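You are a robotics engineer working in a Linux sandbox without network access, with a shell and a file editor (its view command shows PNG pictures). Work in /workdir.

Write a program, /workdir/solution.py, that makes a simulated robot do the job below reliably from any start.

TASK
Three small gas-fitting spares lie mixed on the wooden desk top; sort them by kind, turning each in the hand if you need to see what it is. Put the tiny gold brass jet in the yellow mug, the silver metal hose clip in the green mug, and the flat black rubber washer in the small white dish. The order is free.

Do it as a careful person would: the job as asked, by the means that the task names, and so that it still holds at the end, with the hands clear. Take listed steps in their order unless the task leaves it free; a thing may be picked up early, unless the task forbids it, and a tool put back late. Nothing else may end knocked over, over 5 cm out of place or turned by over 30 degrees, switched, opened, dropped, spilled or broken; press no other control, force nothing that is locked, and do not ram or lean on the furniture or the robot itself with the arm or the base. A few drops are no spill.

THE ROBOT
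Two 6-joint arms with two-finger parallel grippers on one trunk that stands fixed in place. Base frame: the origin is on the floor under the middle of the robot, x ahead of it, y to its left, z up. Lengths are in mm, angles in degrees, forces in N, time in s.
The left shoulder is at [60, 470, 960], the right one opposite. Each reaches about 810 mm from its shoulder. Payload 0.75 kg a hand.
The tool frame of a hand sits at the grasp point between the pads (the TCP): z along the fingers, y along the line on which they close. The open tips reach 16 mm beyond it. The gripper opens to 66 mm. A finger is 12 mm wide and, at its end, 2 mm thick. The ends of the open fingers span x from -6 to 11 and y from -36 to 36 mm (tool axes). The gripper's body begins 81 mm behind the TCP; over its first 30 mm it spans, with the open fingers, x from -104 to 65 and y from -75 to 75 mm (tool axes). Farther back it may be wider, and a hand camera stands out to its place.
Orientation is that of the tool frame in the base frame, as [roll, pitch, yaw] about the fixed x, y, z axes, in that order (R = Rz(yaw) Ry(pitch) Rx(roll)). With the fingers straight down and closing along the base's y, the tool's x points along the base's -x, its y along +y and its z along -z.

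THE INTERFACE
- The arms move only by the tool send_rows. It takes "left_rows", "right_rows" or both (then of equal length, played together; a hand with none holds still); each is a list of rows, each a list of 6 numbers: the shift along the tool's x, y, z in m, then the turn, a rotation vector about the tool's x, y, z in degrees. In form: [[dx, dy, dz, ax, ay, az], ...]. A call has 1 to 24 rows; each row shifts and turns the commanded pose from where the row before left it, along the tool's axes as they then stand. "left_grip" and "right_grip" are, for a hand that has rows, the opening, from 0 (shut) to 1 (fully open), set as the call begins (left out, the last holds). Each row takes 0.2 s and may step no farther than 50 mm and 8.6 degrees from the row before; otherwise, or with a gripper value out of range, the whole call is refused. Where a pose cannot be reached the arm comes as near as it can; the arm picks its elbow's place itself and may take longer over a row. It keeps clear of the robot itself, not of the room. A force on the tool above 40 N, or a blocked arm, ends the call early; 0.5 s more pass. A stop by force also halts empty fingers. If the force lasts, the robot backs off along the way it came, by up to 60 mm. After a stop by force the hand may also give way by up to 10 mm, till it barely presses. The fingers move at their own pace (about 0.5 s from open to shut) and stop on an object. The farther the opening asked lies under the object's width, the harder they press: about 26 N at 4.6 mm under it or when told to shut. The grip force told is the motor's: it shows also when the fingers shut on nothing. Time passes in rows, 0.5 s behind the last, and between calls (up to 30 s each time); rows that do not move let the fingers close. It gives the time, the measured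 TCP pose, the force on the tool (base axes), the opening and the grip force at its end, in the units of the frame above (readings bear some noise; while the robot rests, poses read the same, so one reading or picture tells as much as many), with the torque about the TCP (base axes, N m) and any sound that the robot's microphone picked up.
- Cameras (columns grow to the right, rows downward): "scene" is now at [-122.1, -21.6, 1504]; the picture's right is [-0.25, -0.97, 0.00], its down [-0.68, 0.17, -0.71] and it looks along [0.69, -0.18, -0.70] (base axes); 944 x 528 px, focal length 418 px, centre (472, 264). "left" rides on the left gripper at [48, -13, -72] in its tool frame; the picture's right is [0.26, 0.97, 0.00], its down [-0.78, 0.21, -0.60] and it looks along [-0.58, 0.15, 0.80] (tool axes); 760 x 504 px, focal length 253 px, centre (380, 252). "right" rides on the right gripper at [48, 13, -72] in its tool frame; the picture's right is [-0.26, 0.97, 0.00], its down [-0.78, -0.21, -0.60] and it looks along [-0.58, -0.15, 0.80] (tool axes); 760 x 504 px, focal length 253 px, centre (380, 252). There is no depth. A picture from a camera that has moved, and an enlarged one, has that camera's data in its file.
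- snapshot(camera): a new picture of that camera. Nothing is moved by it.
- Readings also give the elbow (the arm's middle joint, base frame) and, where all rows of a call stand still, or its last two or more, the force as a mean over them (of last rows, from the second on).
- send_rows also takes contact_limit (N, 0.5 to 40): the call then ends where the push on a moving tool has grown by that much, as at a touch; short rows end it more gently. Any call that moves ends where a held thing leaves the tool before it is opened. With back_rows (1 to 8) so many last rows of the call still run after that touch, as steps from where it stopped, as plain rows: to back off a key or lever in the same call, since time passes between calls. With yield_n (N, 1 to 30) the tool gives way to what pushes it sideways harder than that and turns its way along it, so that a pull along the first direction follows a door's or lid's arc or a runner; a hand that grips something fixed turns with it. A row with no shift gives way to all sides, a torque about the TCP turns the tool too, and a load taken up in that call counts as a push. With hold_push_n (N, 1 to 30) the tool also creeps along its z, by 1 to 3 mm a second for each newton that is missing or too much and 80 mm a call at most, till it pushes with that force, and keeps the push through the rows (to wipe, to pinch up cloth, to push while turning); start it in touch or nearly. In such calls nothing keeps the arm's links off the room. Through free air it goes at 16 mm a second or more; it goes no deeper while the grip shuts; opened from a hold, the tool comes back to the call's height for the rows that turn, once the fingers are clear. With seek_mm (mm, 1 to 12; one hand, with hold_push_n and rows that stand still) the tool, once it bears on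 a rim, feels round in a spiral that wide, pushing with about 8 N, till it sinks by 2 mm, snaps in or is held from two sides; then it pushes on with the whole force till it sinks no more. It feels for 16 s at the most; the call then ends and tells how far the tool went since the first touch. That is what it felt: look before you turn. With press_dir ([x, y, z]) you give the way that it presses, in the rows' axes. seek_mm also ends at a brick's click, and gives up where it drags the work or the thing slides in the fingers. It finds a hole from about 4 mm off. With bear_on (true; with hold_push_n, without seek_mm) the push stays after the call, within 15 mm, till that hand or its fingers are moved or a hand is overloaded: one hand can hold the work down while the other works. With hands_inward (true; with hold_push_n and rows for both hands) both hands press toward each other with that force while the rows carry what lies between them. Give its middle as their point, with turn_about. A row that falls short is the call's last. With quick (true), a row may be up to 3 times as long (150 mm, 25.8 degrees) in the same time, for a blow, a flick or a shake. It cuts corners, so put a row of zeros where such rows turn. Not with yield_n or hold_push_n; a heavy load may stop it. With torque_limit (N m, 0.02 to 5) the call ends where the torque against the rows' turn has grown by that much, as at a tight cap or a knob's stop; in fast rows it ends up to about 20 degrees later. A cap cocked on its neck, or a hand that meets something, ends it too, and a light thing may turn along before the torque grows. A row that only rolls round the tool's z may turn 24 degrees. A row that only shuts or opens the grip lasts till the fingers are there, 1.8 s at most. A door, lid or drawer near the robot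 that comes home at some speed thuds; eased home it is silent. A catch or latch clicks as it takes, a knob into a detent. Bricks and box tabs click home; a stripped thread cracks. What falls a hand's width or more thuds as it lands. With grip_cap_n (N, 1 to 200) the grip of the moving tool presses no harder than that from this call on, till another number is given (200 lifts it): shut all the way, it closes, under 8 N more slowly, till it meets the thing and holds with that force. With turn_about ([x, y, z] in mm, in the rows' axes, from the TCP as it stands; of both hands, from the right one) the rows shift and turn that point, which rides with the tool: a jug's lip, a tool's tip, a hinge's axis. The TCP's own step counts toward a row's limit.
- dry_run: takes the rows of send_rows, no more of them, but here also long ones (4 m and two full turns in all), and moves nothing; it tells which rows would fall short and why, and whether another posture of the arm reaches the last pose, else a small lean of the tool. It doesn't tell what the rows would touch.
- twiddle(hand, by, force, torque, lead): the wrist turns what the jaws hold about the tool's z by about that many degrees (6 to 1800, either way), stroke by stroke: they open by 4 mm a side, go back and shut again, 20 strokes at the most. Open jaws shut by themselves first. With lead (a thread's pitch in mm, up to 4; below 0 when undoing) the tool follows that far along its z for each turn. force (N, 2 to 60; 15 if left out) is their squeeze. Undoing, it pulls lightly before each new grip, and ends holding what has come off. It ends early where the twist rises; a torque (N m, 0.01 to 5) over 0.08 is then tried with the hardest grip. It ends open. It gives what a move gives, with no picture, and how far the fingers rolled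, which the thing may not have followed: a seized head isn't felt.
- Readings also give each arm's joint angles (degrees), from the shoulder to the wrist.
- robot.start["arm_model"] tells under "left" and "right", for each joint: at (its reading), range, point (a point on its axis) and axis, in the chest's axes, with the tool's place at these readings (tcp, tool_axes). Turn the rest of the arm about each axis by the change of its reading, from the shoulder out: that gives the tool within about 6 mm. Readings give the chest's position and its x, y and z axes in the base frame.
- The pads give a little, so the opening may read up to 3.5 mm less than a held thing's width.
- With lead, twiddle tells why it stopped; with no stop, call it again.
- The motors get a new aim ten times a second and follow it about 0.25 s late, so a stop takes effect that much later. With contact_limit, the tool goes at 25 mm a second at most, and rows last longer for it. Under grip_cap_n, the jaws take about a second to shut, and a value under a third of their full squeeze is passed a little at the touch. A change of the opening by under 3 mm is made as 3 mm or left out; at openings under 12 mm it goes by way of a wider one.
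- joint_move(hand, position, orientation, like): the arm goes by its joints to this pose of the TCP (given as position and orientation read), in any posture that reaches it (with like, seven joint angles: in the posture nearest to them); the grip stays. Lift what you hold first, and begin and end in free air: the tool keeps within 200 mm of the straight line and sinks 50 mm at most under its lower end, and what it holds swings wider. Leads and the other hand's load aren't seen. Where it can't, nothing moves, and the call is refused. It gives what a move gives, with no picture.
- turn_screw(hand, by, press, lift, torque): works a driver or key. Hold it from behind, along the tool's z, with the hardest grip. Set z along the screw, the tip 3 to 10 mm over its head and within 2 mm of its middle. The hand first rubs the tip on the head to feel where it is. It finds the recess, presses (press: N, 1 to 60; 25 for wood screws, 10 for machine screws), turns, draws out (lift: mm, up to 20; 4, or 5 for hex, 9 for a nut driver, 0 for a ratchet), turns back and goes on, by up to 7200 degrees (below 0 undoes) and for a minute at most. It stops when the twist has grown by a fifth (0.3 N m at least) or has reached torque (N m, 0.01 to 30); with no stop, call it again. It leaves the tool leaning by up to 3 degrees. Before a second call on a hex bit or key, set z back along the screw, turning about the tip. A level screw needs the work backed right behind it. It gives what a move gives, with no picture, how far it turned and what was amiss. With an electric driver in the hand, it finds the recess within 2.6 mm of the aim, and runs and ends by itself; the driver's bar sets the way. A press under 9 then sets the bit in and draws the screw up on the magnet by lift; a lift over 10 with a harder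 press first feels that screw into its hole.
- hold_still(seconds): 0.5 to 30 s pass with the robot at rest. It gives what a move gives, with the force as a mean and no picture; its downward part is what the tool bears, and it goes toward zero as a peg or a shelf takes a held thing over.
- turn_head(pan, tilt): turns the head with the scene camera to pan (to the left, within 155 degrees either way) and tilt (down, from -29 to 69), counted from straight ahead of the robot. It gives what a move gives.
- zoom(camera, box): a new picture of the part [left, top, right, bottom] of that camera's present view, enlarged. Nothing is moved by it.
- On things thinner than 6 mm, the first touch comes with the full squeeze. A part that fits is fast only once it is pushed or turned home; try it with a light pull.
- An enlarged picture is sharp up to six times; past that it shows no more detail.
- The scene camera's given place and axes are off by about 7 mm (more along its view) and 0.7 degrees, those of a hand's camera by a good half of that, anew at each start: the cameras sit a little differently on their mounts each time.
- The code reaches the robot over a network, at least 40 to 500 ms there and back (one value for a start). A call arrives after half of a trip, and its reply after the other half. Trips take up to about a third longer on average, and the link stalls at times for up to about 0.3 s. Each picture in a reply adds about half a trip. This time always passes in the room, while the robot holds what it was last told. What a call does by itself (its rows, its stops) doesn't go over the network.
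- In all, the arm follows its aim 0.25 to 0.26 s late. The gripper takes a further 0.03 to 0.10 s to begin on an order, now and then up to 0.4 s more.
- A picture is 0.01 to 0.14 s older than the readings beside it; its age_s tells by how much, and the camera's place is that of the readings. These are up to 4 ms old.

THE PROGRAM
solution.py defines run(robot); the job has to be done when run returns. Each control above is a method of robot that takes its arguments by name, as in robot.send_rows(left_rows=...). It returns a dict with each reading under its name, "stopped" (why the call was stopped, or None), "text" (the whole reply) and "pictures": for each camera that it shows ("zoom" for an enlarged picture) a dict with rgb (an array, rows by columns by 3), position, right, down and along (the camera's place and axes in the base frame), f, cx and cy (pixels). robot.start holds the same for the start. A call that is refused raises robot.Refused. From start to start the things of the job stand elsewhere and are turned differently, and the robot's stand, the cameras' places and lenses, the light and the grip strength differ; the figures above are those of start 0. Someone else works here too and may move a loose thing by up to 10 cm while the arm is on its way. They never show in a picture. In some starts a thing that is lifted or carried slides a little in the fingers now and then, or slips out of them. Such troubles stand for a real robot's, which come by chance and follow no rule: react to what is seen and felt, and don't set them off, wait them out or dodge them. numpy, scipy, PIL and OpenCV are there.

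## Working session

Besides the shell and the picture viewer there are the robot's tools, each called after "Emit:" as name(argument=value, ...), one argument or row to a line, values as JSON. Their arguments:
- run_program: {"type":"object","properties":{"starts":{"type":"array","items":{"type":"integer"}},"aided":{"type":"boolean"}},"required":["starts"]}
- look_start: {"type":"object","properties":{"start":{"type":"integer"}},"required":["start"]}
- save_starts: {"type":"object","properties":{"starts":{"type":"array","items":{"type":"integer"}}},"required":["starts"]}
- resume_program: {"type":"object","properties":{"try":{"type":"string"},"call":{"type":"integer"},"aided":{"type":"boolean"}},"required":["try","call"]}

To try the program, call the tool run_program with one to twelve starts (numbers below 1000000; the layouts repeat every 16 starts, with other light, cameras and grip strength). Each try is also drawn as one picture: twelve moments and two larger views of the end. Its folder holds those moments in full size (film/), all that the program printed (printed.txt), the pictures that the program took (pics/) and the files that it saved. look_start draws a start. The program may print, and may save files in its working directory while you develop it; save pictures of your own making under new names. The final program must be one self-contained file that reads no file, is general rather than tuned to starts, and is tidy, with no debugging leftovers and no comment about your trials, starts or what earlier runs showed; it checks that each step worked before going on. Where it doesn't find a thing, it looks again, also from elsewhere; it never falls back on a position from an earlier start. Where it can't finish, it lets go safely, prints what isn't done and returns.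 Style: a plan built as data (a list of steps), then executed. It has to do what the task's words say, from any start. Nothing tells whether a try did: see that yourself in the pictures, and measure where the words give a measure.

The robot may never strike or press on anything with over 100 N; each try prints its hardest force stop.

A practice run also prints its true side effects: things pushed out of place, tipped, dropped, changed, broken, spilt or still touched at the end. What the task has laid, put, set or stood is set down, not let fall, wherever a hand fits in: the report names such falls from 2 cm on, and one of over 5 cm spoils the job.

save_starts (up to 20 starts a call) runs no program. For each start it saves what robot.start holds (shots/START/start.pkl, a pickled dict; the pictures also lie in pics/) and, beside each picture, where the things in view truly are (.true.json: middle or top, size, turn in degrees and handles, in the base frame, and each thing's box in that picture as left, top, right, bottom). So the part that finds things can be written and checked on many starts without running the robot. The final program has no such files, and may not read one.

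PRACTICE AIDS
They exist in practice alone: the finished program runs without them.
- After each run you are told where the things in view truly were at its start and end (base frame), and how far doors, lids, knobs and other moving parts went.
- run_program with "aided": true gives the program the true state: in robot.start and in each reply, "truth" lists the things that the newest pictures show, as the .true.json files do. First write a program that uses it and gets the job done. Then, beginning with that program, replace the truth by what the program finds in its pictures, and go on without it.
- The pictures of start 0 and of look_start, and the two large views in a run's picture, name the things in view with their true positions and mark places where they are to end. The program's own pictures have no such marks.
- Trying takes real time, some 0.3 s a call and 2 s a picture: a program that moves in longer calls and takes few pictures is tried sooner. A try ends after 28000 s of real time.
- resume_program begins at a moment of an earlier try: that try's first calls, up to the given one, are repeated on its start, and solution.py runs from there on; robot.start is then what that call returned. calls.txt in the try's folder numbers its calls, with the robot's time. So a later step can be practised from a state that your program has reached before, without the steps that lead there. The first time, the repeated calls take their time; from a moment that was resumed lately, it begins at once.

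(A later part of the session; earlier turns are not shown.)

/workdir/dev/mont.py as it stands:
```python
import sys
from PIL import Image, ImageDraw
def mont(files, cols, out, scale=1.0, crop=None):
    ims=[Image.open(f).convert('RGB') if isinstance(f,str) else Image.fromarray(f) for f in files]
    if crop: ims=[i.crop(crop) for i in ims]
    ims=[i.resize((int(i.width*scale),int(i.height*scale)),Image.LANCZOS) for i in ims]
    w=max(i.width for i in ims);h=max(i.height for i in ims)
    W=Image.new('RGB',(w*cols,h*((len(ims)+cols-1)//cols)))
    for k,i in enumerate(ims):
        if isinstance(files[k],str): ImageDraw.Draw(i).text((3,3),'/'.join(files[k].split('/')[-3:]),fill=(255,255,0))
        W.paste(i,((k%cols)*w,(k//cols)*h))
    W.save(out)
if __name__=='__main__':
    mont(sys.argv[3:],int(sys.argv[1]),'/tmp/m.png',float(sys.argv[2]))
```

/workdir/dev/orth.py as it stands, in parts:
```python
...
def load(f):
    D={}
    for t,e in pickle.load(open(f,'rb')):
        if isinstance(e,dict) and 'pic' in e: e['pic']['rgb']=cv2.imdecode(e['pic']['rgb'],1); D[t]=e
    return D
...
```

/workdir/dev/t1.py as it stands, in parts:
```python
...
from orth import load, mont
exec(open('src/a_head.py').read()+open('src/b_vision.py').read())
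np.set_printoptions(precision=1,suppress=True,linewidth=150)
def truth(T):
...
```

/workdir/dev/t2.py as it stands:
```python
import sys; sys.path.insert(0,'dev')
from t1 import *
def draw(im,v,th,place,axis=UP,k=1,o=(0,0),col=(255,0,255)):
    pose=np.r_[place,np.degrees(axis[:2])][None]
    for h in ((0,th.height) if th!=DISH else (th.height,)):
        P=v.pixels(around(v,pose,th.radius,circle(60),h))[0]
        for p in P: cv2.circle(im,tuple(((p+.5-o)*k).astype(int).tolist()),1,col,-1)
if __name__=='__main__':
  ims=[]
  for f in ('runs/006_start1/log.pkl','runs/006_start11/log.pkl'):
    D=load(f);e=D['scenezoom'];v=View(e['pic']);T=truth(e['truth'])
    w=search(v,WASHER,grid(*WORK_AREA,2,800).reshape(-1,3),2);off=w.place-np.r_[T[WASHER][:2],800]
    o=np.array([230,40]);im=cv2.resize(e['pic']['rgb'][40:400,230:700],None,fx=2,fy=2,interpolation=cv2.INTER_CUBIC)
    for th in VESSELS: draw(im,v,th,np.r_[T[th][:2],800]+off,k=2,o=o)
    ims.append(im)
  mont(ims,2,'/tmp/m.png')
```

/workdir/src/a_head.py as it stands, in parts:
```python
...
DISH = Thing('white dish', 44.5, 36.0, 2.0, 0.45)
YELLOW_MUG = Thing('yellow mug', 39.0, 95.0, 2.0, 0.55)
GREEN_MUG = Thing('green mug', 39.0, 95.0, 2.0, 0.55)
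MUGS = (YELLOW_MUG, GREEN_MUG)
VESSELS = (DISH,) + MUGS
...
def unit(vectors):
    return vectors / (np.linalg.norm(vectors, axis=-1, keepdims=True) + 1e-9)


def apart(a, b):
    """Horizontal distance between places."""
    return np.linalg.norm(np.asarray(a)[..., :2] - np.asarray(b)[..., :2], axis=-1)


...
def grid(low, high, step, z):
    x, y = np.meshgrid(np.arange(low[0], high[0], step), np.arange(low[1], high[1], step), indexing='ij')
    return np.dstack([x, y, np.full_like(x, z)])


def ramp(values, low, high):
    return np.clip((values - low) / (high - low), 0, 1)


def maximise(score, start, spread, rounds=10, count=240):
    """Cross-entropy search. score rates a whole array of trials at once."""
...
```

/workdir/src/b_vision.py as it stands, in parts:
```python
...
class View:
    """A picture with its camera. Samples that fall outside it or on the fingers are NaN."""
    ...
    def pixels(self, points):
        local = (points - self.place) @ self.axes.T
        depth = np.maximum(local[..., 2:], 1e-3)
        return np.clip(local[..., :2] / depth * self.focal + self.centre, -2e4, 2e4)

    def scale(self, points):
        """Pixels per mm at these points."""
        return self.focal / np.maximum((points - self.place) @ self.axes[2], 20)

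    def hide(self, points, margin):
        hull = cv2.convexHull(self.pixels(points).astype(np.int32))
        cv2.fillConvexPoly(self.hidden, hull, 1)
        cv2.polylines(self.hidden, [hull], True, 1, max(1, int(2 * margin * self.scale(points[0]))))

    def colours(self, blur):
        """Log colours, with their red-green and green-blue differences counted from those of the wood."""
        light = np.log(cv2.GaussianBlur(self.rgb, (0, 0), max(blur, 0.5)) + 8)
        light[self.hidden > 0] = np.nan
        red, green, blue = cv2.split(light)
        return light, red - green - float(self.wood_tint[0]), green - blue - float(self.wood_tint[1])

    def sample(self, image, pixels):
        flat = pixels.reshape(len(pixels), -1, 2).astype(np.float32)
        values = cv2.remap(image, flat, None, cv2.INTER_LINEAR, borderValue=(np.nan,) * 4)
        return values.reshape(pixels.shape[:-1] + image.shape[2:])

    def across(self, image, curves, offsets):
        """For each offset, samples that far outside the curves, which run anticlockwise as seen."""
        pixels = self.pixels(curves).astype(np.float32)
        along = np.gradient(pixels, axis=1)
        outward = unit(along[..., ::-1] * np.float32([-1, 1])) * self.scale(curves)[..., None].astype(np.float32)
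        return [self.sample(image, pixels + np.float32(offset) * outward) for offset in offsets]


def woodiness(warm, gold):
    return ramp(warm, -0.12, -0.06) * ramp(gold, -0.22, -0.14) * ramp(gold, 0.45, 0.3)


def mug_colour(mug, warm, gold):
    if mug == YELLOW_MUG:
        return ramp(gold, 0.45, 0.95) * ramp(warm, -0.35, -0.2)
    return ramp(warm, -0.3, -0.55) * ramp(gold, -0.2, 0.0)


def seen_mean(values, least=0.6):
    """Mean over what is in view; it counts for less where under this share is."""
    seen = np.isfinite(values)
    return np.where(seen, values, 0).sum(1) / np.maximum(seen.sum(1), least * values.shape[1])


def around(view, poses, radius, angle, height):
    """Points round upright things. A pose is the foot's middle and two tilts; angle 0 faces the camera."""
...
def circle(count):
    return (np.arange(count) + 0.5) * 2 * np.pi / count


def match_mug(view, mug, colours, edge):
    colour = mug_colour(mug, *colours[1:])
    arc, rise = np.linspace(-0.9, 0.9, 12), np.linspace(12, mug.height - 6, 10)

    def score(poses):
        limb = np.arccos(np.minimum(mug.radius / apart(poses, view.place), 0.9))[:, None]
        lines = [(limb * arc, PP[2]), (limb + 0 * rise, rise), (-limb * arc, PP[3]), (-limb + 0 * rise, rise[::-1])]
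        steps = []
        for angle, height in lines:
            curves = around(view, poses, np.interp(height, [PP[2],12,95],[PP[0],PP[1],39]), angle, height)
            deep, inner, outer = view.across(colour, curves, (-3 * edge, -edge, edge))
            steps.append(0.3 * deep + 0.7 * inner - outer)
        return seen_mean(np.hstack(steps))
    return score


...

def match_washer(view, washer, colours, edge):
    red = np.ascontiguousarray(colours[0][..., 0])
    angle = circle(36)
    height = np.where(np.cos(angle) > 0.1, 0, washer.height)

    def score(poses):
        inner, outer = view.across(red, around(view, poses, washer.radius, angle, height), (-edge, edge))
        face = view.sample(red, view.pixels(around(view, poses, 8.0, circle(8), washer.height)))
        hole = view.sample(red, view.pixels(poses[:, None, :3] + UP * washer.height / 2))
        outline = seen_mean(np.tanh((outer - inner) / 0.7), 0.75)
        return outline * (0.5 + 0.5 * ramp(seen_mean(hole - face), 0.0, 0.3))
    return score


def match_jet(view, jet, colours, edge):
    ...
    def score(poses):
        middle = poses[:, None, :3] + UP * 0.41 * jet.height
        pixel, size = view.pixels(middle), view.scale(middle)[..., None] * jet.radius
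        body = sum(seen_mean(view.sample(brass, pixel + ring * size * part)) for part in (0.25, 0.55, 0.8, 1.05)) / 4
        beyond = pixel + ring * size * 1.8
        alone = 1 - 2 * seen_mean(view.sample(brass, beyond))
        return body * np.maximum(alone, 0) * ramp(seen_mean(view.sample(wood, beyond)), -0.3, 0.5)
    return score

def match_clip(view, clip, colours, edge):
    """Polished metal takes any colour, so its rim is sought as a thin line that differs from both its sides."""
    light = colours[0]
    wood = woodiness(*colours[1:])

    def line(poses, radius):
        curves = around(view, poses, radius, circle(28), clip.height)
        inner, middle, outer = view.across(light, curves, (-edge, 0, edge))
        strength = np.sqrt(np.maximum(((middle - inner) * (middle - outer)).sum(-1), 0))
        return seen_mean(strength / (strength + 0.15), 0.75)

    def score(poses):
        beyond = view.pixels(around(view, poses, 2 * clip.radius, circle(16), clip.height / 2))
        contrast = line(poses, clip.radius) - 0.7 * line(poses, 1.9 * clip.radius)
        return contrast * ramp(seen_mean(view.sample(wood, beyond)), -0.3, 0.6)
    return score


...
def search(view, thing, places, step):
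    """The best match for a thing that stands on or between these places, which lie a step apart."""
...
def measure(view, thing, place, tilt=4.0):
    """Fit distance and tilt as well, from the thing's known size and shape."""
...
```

View /tmp/m.png

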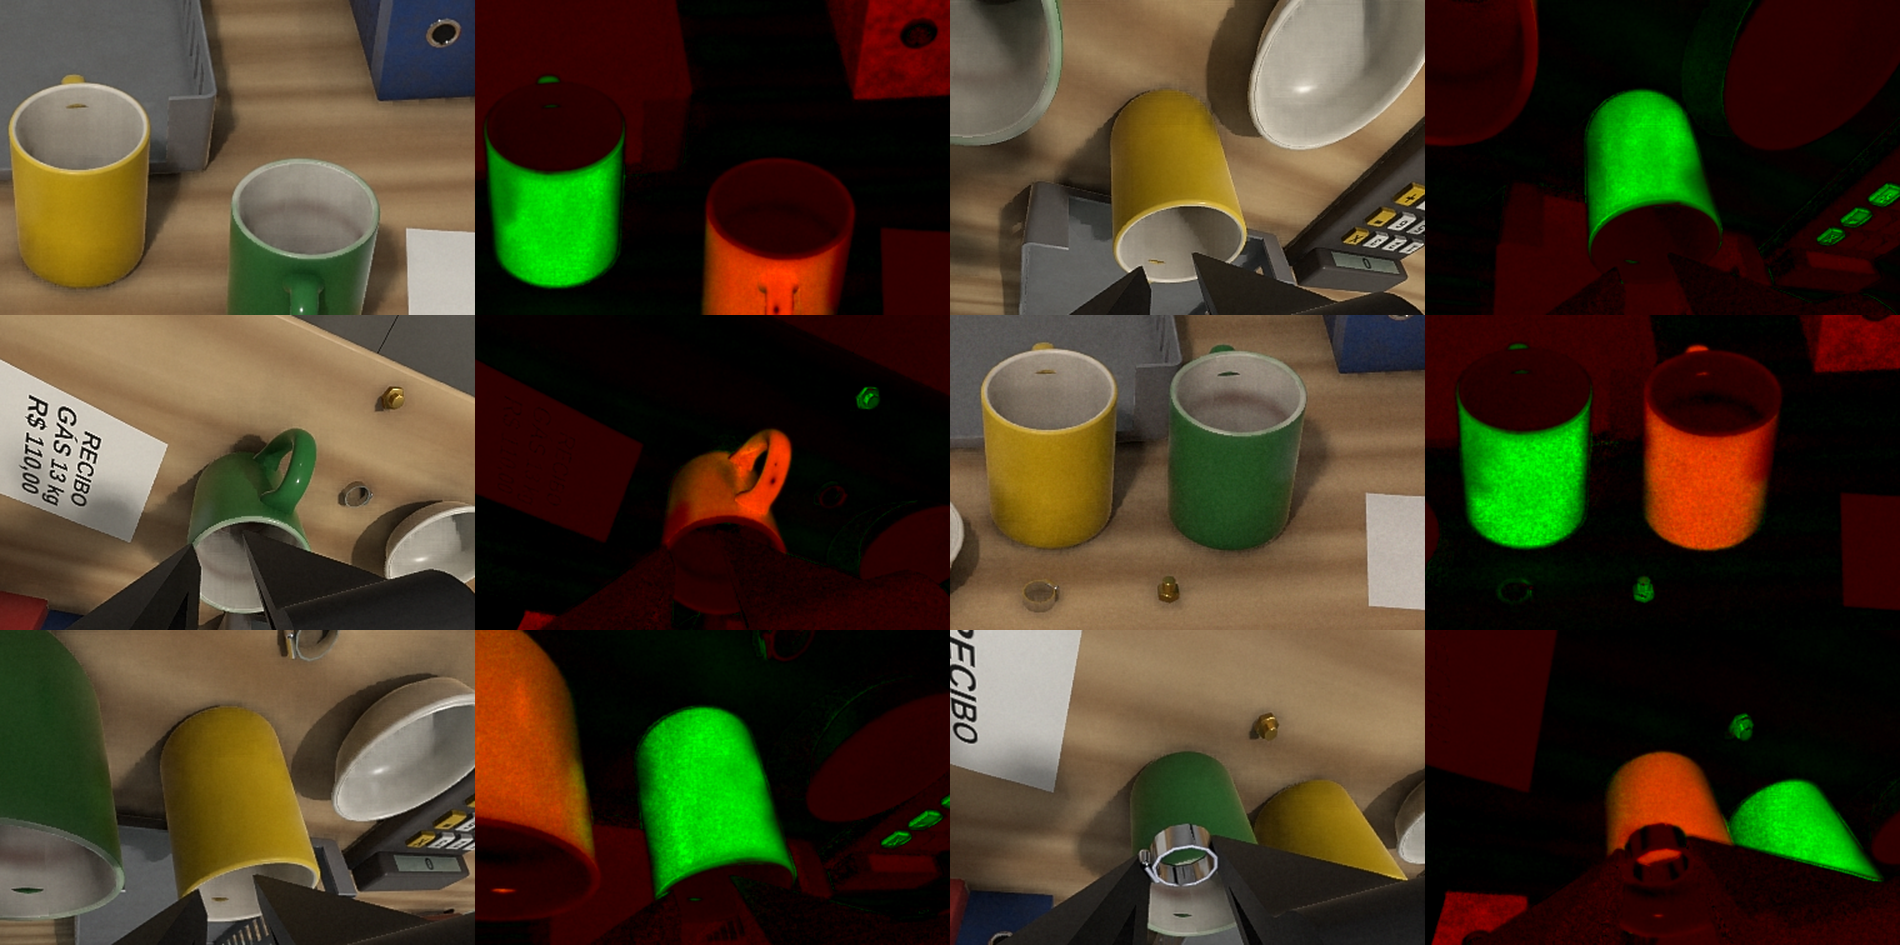

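```bash
cd /workdir; python3 - <<'E'
import re
s=open('src/b_vision.py').read()
a=s.index('def mug_colour');b=s.index('def seen_mean')
s=s[:a]+'''def mug_colour(mug, warm, gold):
    chroma = gold - warm
    green = ramp(-warm - 0.3 * chroma, -0.05, 0.05)
    return ramp(chroma, 0.1, 0.45) * (green if mug == GREEN_MUG else 1 - green)


'''+s[b:]
a=s.index('def match_mug');b=s.index('def match_washer')
s=s[:a]+'''def rim_steps(view, vessel, blue, poses, edge):
    """A glazed rim holds more blue than the wood or paint outside it."""
    rim = around(view, poses, vessel.radius+PP[4], circle(40), vessel.height+PP[3])
    inner, outer = view.across(blue, rim, (-edge, edge))
    return np.tanh((inner - outer) / 0.4)


def match_mug(view, mug, colours, edge):
    colour, blue = mug_colour(mug, *colours[1:]), colours[0][..., 2].copy()
    arc, rise = np.linspace(-0.9, 0.9, 12), np.linspace(12, mug.height - 8, 10)

    def wall(poses, angle, height):
        return around(view, poses, np.interp(height, [PP[2],12,95],[PP[0],PP[1],39]), angle, height)

    def score(poses):
        limb = np.arccos(np.minimum(mug.radius / apart(poses, view.place), 0.9))[:, None]
        steps = [rim_steps(view, mug, blue, poses, edge)]
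        for angle, height in ((limb * arc, PP[2]), (limb + 0 * rise, rise), (-limb + 0 * rise, rise[::-1])):
            inner, outer = view.across(colour, wall(poses, angle, height), (-edge, edge))
            steps.append(inner - outer)
        body = wall(poses, limb * np.tile([-0.7, 0, 0.7], len(rise)), np.repeat(rise, 3))
        return seen_mean(np.hstack(steps)) * ramp(seen_mean(view.sample(colour, view.pixels(body)), 0.3), 0.1, 0.9)
    return score


def match_dish(view, dish, colours, edge):
    light, warm, gold = colours
    blue = light[..., 2].copy()
    white = ramp(warm, -0.05, -0.11) * ramp(warm, -0.4, -0.3) * ramp(gold, 0.1, -0.05)
    paint = sum(mug_colour(mug, warm, gold) for mug in MUGS)

    def score(poses):
        inside = view.pixels(around(view, poses, dish.radius * np.tile([0.4, 0.8], 12), circle(24), dish.height))
        below = view.pixels(around(view, poses, dish.radius, np.linspace(-0.8, 0.8, 7), dish.height / 3))
        return (seen_mean(rim_steps(view, dish, blue, poses, edge))
                * ramp(seen_mean(view.sample(white, inside), 0.4), 0.2, 0.8)
                * ramp(seen_mean(view.sample(paint, below), 0.1), 0.8, 0.5))
    return score


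'''+s[b:]
s=s.replace("np.ascontiguousarray(colours[0][..., 0])","colours[0][..., 0].copy()")
s=s.replace('''        beyond = pixel + ring * size * 1.8
        alone = 1 - 2 * seen_mean(view.sample(brass, beyond))
        return body * np.maximum(alone, 0) * ramp(seen_mean(view.sample(wood, beyond)), -0.3, 0.5)
''','''        alone = ramp(seen_mean(view.sample(brass, pixel + ring * size * 1.8)), 0.6, 0.1)
        return body * alone * ramp(seen_mean(view.sample(wood, pixel + ring * size * 2.4), 0.3), 0.0, 0.6)
''')
s=s.replace('''        beyond = view.pixels(around(view, poses, 2 * clip.radius, circle(16), clip.height / 2))
        contrast = line(poses, clip.radius) - 0.7 * line(poses, 1.9 * clip.radius)
        return contrast * ramp(seen_mean(view.sample(wood, beyond)), -0.3, 0.6)
''','''        within, beyond = (view.pixels(around(view, poses, part * clip.radius, circle(16), clip.height * high))
                          for part, high in ((0.8, 1), (2, 0.5)))
        shade = seen_mean(view.sample(red, within) - view.sample(red, beyond))
        contrast = line(poses, clip.radius) - 0.7 * line(poses, 1.9 * clip.radius)
        return contrast * ramp(seen_mean(view.sample(wood, beyond), 0.3), -0.3, 0.6) * ramp(shade, -0.9, -0.5)
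''').replace('''    wood = woodiness(*colours[1:])

    def line''','''    red, wood = light[..., 0].copy(), woodiness(*colours[1:])

    def line''')
open('src/b_vision.py','w').write(s)
E
cat > src/c_hand.py <<'E'
# ---------------------------------------------------------------- the hand's shape (tool frame)

TIP = np.array([7.0, 0.0, 16.0])    # between the fingers' lower corners; the hand is steered by this point
WRIST = np.array([0.0, 0.0, -200.0])


def finger(gap, sign, lengths):
    """Corners of a finger's cross-sections at these distances from its end: inner pair first, then outer."""
    d = np.asarray(lengths, float)[:, None]
    x = np.where([True, False, True, False], np.minimum(7 + 0.35 * d, 31), np.maximum(-3 - 0.49 * d, -36))
    y = gap / 2 + np.where([True, True, False, False], 0.06 * d, np.minimum(1.2 + 0.44 * d, 30))
    return np.stack([x, sign * y, 16 - d + 0 * x], -1)


def block(xs, ys, zs):
    return np.stack(np.meshgrid(xs, ys, zs), -1).reshape(-1, 3).astype(float)


def hand_points(gap):
    """Points on the fingers, their rail, the camera and the mount behind."""
    fingers = [finger(gap, sign, np.arange(0, 86, 6)).reshape(-1, 3) for sign in (-1, 1)]
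    return np.vstack(fingers + [block([-33, 0, 30], np.linspace(-75, 75, 11), [-74, -104]),
                                block([39, 67], [-27, 0, 27], [-64, -92]),
                                block([-125, -92, -60], [-25, 0, 25], [-99, -144])])


def camera_error(view, tcp, turn, gap):
    """How far the hand camera sits from where it is said to, by the outline of the dark fingertips."""
    red = view.colours(0.15 * view.scale(tcp))[0][..., 0].copy()
    share = np.linspace(0.1, 0.9, 8)[:, None]
    lines = []
    for sign in (-1, 1):
        sections = finger(gap, sign, np.linspace(0, 16, 8))
        end = sections[0, 0] + share * (sections[0, 1] - sections[0, 0])
        lines += [(tcp + line @ turn.T)[::sign] for line in (sections[::-1, 2], end, sections[:, 1])]
    ray = unit(tcp - view.place)
    error, match = np.zeros(3), 0.0
    for edge, spread in ((3.0, 3.0), (1.2, 1.2), (0.4, 0.5)):
        def shifts(trials):
            return error + trials[:, :3] + trials[:, 3:] * ray

        def score(trials):
            pairs = [view.across(red, line - shifts(trials)[:, None], (-edge, edge)) for line in lines]
            return seen_mean(np.hstack([np.tanh((outer - inner) / 0.6) for inner, outer in pairs]), 1.0)

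        best, match = maximise(score, np.zeros(4), [spread] * 4, rounds=8)
        error = shifts(best[None])[0]
    return turn.T @ error, match


def hide_hand(view, tcp, turn, gap, holding):
    for sign in (-1, 1):
        view.hide(tcp + finger(gap, sign, [0, 45]).reshape(-1, 3) @ turn.T, 0.8)
        view.hide(tcp + finger(gap, sign, [30, 70]).reshape(-1, 3) @ turn.T, 5.0)
    if holding:
        view.hide(tcp + block([-8, 17], [-12, 12], [6, 19]) @ turn.T, 0.5)


E
cat > dev/t6.py <<'E'
import sys,pickle,time; sys.path.insert(0,'dev')
from orth import load, mont
from t1 import truth
exec(open('src/a_head.py').read()+open('src/b_vision.py').read()+open('src/c_hand.py').read())
PP=[35,37.5,2.5,0,0]
ims=[]
for f in ('runs/006_start1/log.pkl','runs/006_start11/log.pkl'):
    D=load(f)
    for k,e in D.items():
        if k.endswith('|zoom'):
            v=View(e['pic']);t=time.time();err,m=camera_error(v,e['p'],e['R'],e['gap']);print(k,e['side'],err,'%.2f %.2fs'%(m,time.time()-t))
            if '70' in k or 'washer|25' in k:
                v.place+=e['R']@err;im=e['pic']['rgb'].copy()
                for sg in(-1,1):
                    for p in v.pixels(e['p']+finger(e['gap'],sg,np.arange(0,30,2)).reshape(-1,3)@e['R'].T):cv2.circle(im,tuple(p.astype(int).tolist()),2,(0,255,0),-1)
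                ims.append(im)
mont(ims,4,'/tmp/m.png',.62)
E
python3 dev/t6.py
```

```text
gas washer|70|zoom left [-0.6 -0.9  0.4] 0.53 0.05s
gas washer|25|zoom left [-0.9 -1.4  0.2] 0.51 0.05s
gas washer|-10|zoom left [-0.3 -1.3  0.2] 0.46 0.05s
brass jet|70|zoom right [ 5.1  1.6 -4.1] 0.49 0.05s
brass jet|25|zoom right [ 4.8  1.6 -3.6] 0.56 0.04s
brass jet|-10|zoom right [ 4.9  1.8 -3.9] 0.42 0.05s
hose clip|70|zoom right [ 5.1  1.6 -4. ] 0.62 0.05s
hose clip|25|zoom right [ 5.2  1.8 -5.3] 0.44 0.04s
hose clip|-10|zoom right [ 5.2  1.9 -5. ] 0.49 0.05s
gas washer|70|zoom left [-1.7  1.2  1.2] 0.42 0.04s
gas washer|25|zoom left [-2.1  1.1  1.6] 0.49 0.04s
gas washer|-10|zoom left [-3.6  1.1  1.3] 0.48 0.04s
brass jet|70|zoom right [ 0.  -3.2  0.9] 0.50 0.04s
brass jet|25|zoom right [ 0.2 -3.2  1.1] 0.52 0.04s
brass jet|-10|zoom right [ 0.8 -3.1  0.2] 0.46 0.04s
hose clip|70|zoom right [-0.8 -3.   1.6] 0.46 0.04s
hose clip|25|zoom right [ 0.3 -3.1  0.3] 0.53 0.04s
hose clip|-10|zoom right [ 0.8 -2.6  1.3] 0.51 0.05s
```

View /tmp/m.png

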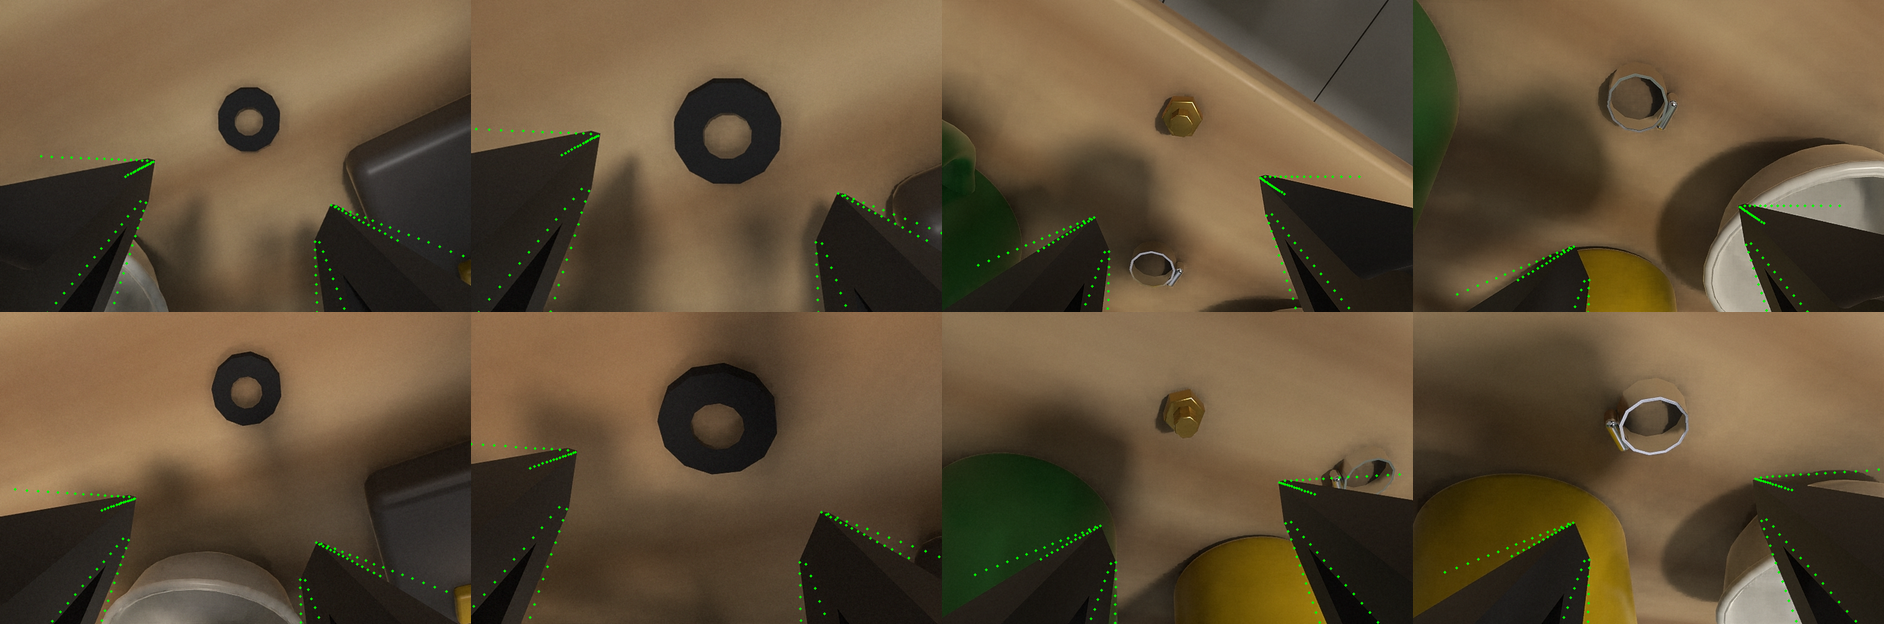

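```bash
cd /workdir; cat > dev/t7.py <<'E'
import sys,pickle,time; sys.path.insert(0,'dev')
from orth import load, mont
from scipy.optimize import minimize
exec(open('src/a_head.py').read()+open('src/b_vision.py').read()+open('src/c_hand.py').read())
def finger(gap, sign, lengths):
    d = np.asarray(lengths, float)[:, None]
    x = np.where([True, False, True, False], 7 + Q[0] * d, Q[4] - Q[1] * d)
    y = gap / 2 + np.where([True, True, False, False], Q[2] * d, Q[5] + Q[3] * d)
    return np.stack([x, sign * y, 16 - d + 0 * x], -1)
C=[]
for f in ('runs/006_start1/log.pkl','runs/006_start11/log.pkl'):
    D=load(f)
    for k,e in D.items():
        if k.endswith('|zoom') and ('washer' in k or 'jet' in k) and '-10' not in k: C.append((View(e['pic']),e['p'],e['R'],e['gap']))
def f(x):
    global Q;Q=x
    return -np.mean([camera_error(*c)[1] for c in C])
x0=np.array([.25,.49,.06,.44,-3,1.2])
r=minimize(f,x0,method='Nelder-Mead',options=dict(maxfev=250,initial_simplex=x0+np.vstack([np.zeros(6),np.diag([.05,.08,.03,.08,.5,.5])])));print(np.round(r.x,3).tolist(),r.fun)
Q=r.x
for c in C:print(camera_error(*c))
E
python3 dev/t7.py
```

```text
[0.237, 0.322, 0.08, 0.364, -2.57, 1.854] -0.780076468984286
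(array([-0.3, -1. , -0.7]), 0.815735658009847)
(array([-0.6, -1.4, -0.8]), 0.7896501223246256)
(array([ 5.3,  1.7, -4.7]), 0.8409261703491211)
(array([ 5.2,  1.8, -4.8]), 0.8627510070800781)
(array([-1.7,  1.2,  0.7]), 0.6882961591084799)
(array([-1.8,  1. ,  0.8]), 0.7895453770955404)
(array([ 0.6, -3.1,  0.1]), 0.6482051610946655)
(array([ 0.4, -3. , -0.2]), 0.8055020968119303)
```

```bash
cd /workdir; python3 - <<'E'
s=open('src/c_hand.py').read()
a=s.index("    d = np.asarray(lengths");b=s.index("def block")
s=s[:a]+'''    front, back, inner, outer = (np.interp(lengths, FINGER[0], line) for line in FINGER[1:])
    x = np.stack([front, back, front, back], -1)
    y = gap / 2 + np.stack([inner, inner, outer, outer], -1)
    return np.stack([x, sign * y, TIP[2] - np.asarray(lengths)[:, None] + 0 * x], -1)


'''+s[b:]
s=s.replace('''WRIST = np.array([0.0, 0.0, -200.0])
''','''WRIST = np.array([0.0, 0.0, -200.0])
FINGER = np.array([[0.0, 20.0, 45.0, 70.0],         # distance from the end
                   [7.0, 11.7, 18.5, 31.0],         # x on the camera's side
                   [-2.6, -9.2, -22.0, -36.0],      # x on the other side
                   [0.0, 1.6, 3.0, 3.0],            # y of the inner face, beyond half the gap
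                   [1.9, 9.2, 19.5, 30.0]])         # y of the outer face
''')
open('src/c_hand.py','w').write(s)
E
cat > dev/t8.py <<'E'
import sys,pickle,time; sys.path.insert(0,'dev')
from orth import load, mont
from t1 import truth
from t2 import draw
exec(open('src/a_head.py').read()+open('src/b_vision.py').read()+open('src/c_hand.py').read())
from scipy.optimize import minimize
PP=[35,37.5,2.5,0,0]
ims=[];cases=[]
for f in ('runs/006_start1/log.pkl','runs/006_start11/log.pkl'):
    D=load(f);T=truth(D['scenezoom']['truth']);cal={}
    for k in ('gas washer|70|zoom','brass jet|25|zoom'):
        e=D[k];cal[e['side']],m=camera_error(View(e['pic']),e['p'],e['R'],e['gap']);print(cal,m)
    for k,ths in [('scenezoom',VESSELS)]+[(f'box {n}|{h}|wide',[th]) for n,th in (('gas washer',DISH),('brass jet',YELLOW_MUG),('hose clip',GREEN_MUG)) for h in (75,25)]:
        e=D[k];v=View(e['pic'])
        if e['side']: v.place+=e['R']@cal[e['side']];hide_hand(v,e['p'],e['R'],e['gap'],True)
        im=(v.rgb*(1-.5*v.hidden[...,None])+60*v.hidden[...,None]*[0,0,1]).astype(np.uint8).copy()
        for th in ths:
            s=search(v,th,grid(T[th]-120,T[th]+120,5,800).reshape(-1,3),5);m=measure(v,th,s.place,.7 if k=='scenezoom' else 4)
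            print(k,th.name,(s.place-T[th])[:2],'%.2f'%s.match,'rim',m.place+m.axis*th.height-np.r_[T[th][:2],800+th.height],np.degrees(m.axis[:2]),'%.2f'%m.match)
            draw(im,v,th,m.place,m.axis)
        if e['side']:ims.append(im[:330,150:610])
mont(ims,4,'/tmp/m.png',1)
E
python3 dev/t8.py
```

```text
{'left': array([-0.4, -1.1, -0.7])} 0.8187804222106934
{'left': array([-0.4, -1.1, -0.7]), 'right': array([ 5.2,  1.8, -5. ])} 0.8589430650075277
scenezoom white dish [ 1.3 -0.5] 0.62 rim [-31.6  -5.1  33.3] [-0.1 -0. ] 0.95
scenezoom yellow mug [ 4.  -0.2] 0.90 rim [-0.  -0.1  4.1] [ 0.5 -0.4] 0.91
scenezoom green mug [2.8 0.6] 0.82 rim [-2.   1.7  4.9] [0.3 0.2] 0.83
box gas washer|75|wide white dish [ 41.6 116.5] 0.40 rim [ 32.8 111.6   7.1] [-0.6  0.2] 0.49
box gas washer|25|wide white dish [-45.2 -55.3] 0.85 rim [-46.  -62.5  -7.4] [3.4 2.1] 0.86
box brass jet|75|wide yellow mug [-0.3 -0.3] 0.83 rim [ 1.  -0.   0.9] [ 2.2 -0.1] 0.93
box brass jet|25|wide yellow mug [ 2.9 -1.5] 0.65 rim [ 2.5 -2.2  2.1] [1.8 0.1] 0.71
box hose clip|75|wide green mug [-4.7  6.4] 0.38 rim [-5.4  5.5  2.1] [ 1.  -0.2] 0.39
box hose clip|25|wide green mug [-2.   2.2] 0.42 rim [-1.8  0.5  2.9] [ 2.4 -2.8] 0.53
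{'left': array([-1.7,  1.2,  0.7])} 0.6878170967102051
{'left': array([-1.7,  1.2,  0.7]), 'right': array([ 0.4, -3. , -0.2])} 0.804873545964559
scenezoom white dish [ -0.8 -14.1] 0.71 rim [-34.5 -16.9  31.8] [-0.  0.] 0.94
scenezoom yellow mug [  1.2 -14. ] 0.92 rim [ -3.7 -13.4   4.3] [0.5 0.2] 0.93
scenezoom green mug [  1.6 -13.7] 0.88 rim [ -4.8 -12.3   5.3] [0.  0.2] 0.89
box gas washer|75|wide white dish [-4.3  0.2] 0.78 rim [-6.9  3.1  7. ] [-1.  -0.4] 0.92
box gas washer|25|wide white dish [-1.5  1.9] 0.77 rim [-3.3  3.1  4.5] [-1.7  0.4] 0.95
box brass jet|75|wide yellow mug [-0.3  0.6] 0.71 rim [ 2.7  2.4 -1.5] [1.5 0.8] 0.68
box brass jet|25|wide yellow mug [0.  0.2] 0.64 rim [ 2.5  2.4 -2.2] [1.7 1.9] 0.65
box hose clip|75|wide green mug [1.7 0.3] 0.52 rim [-0.8 -0.3  2.9] [0.1 0.6] 0.58
box hose clip|25|wide green mug [ 1.  -0.4] 0.83 rim [-0.3 -0.4  1.6] [-0.5  0.1] 0.86
```

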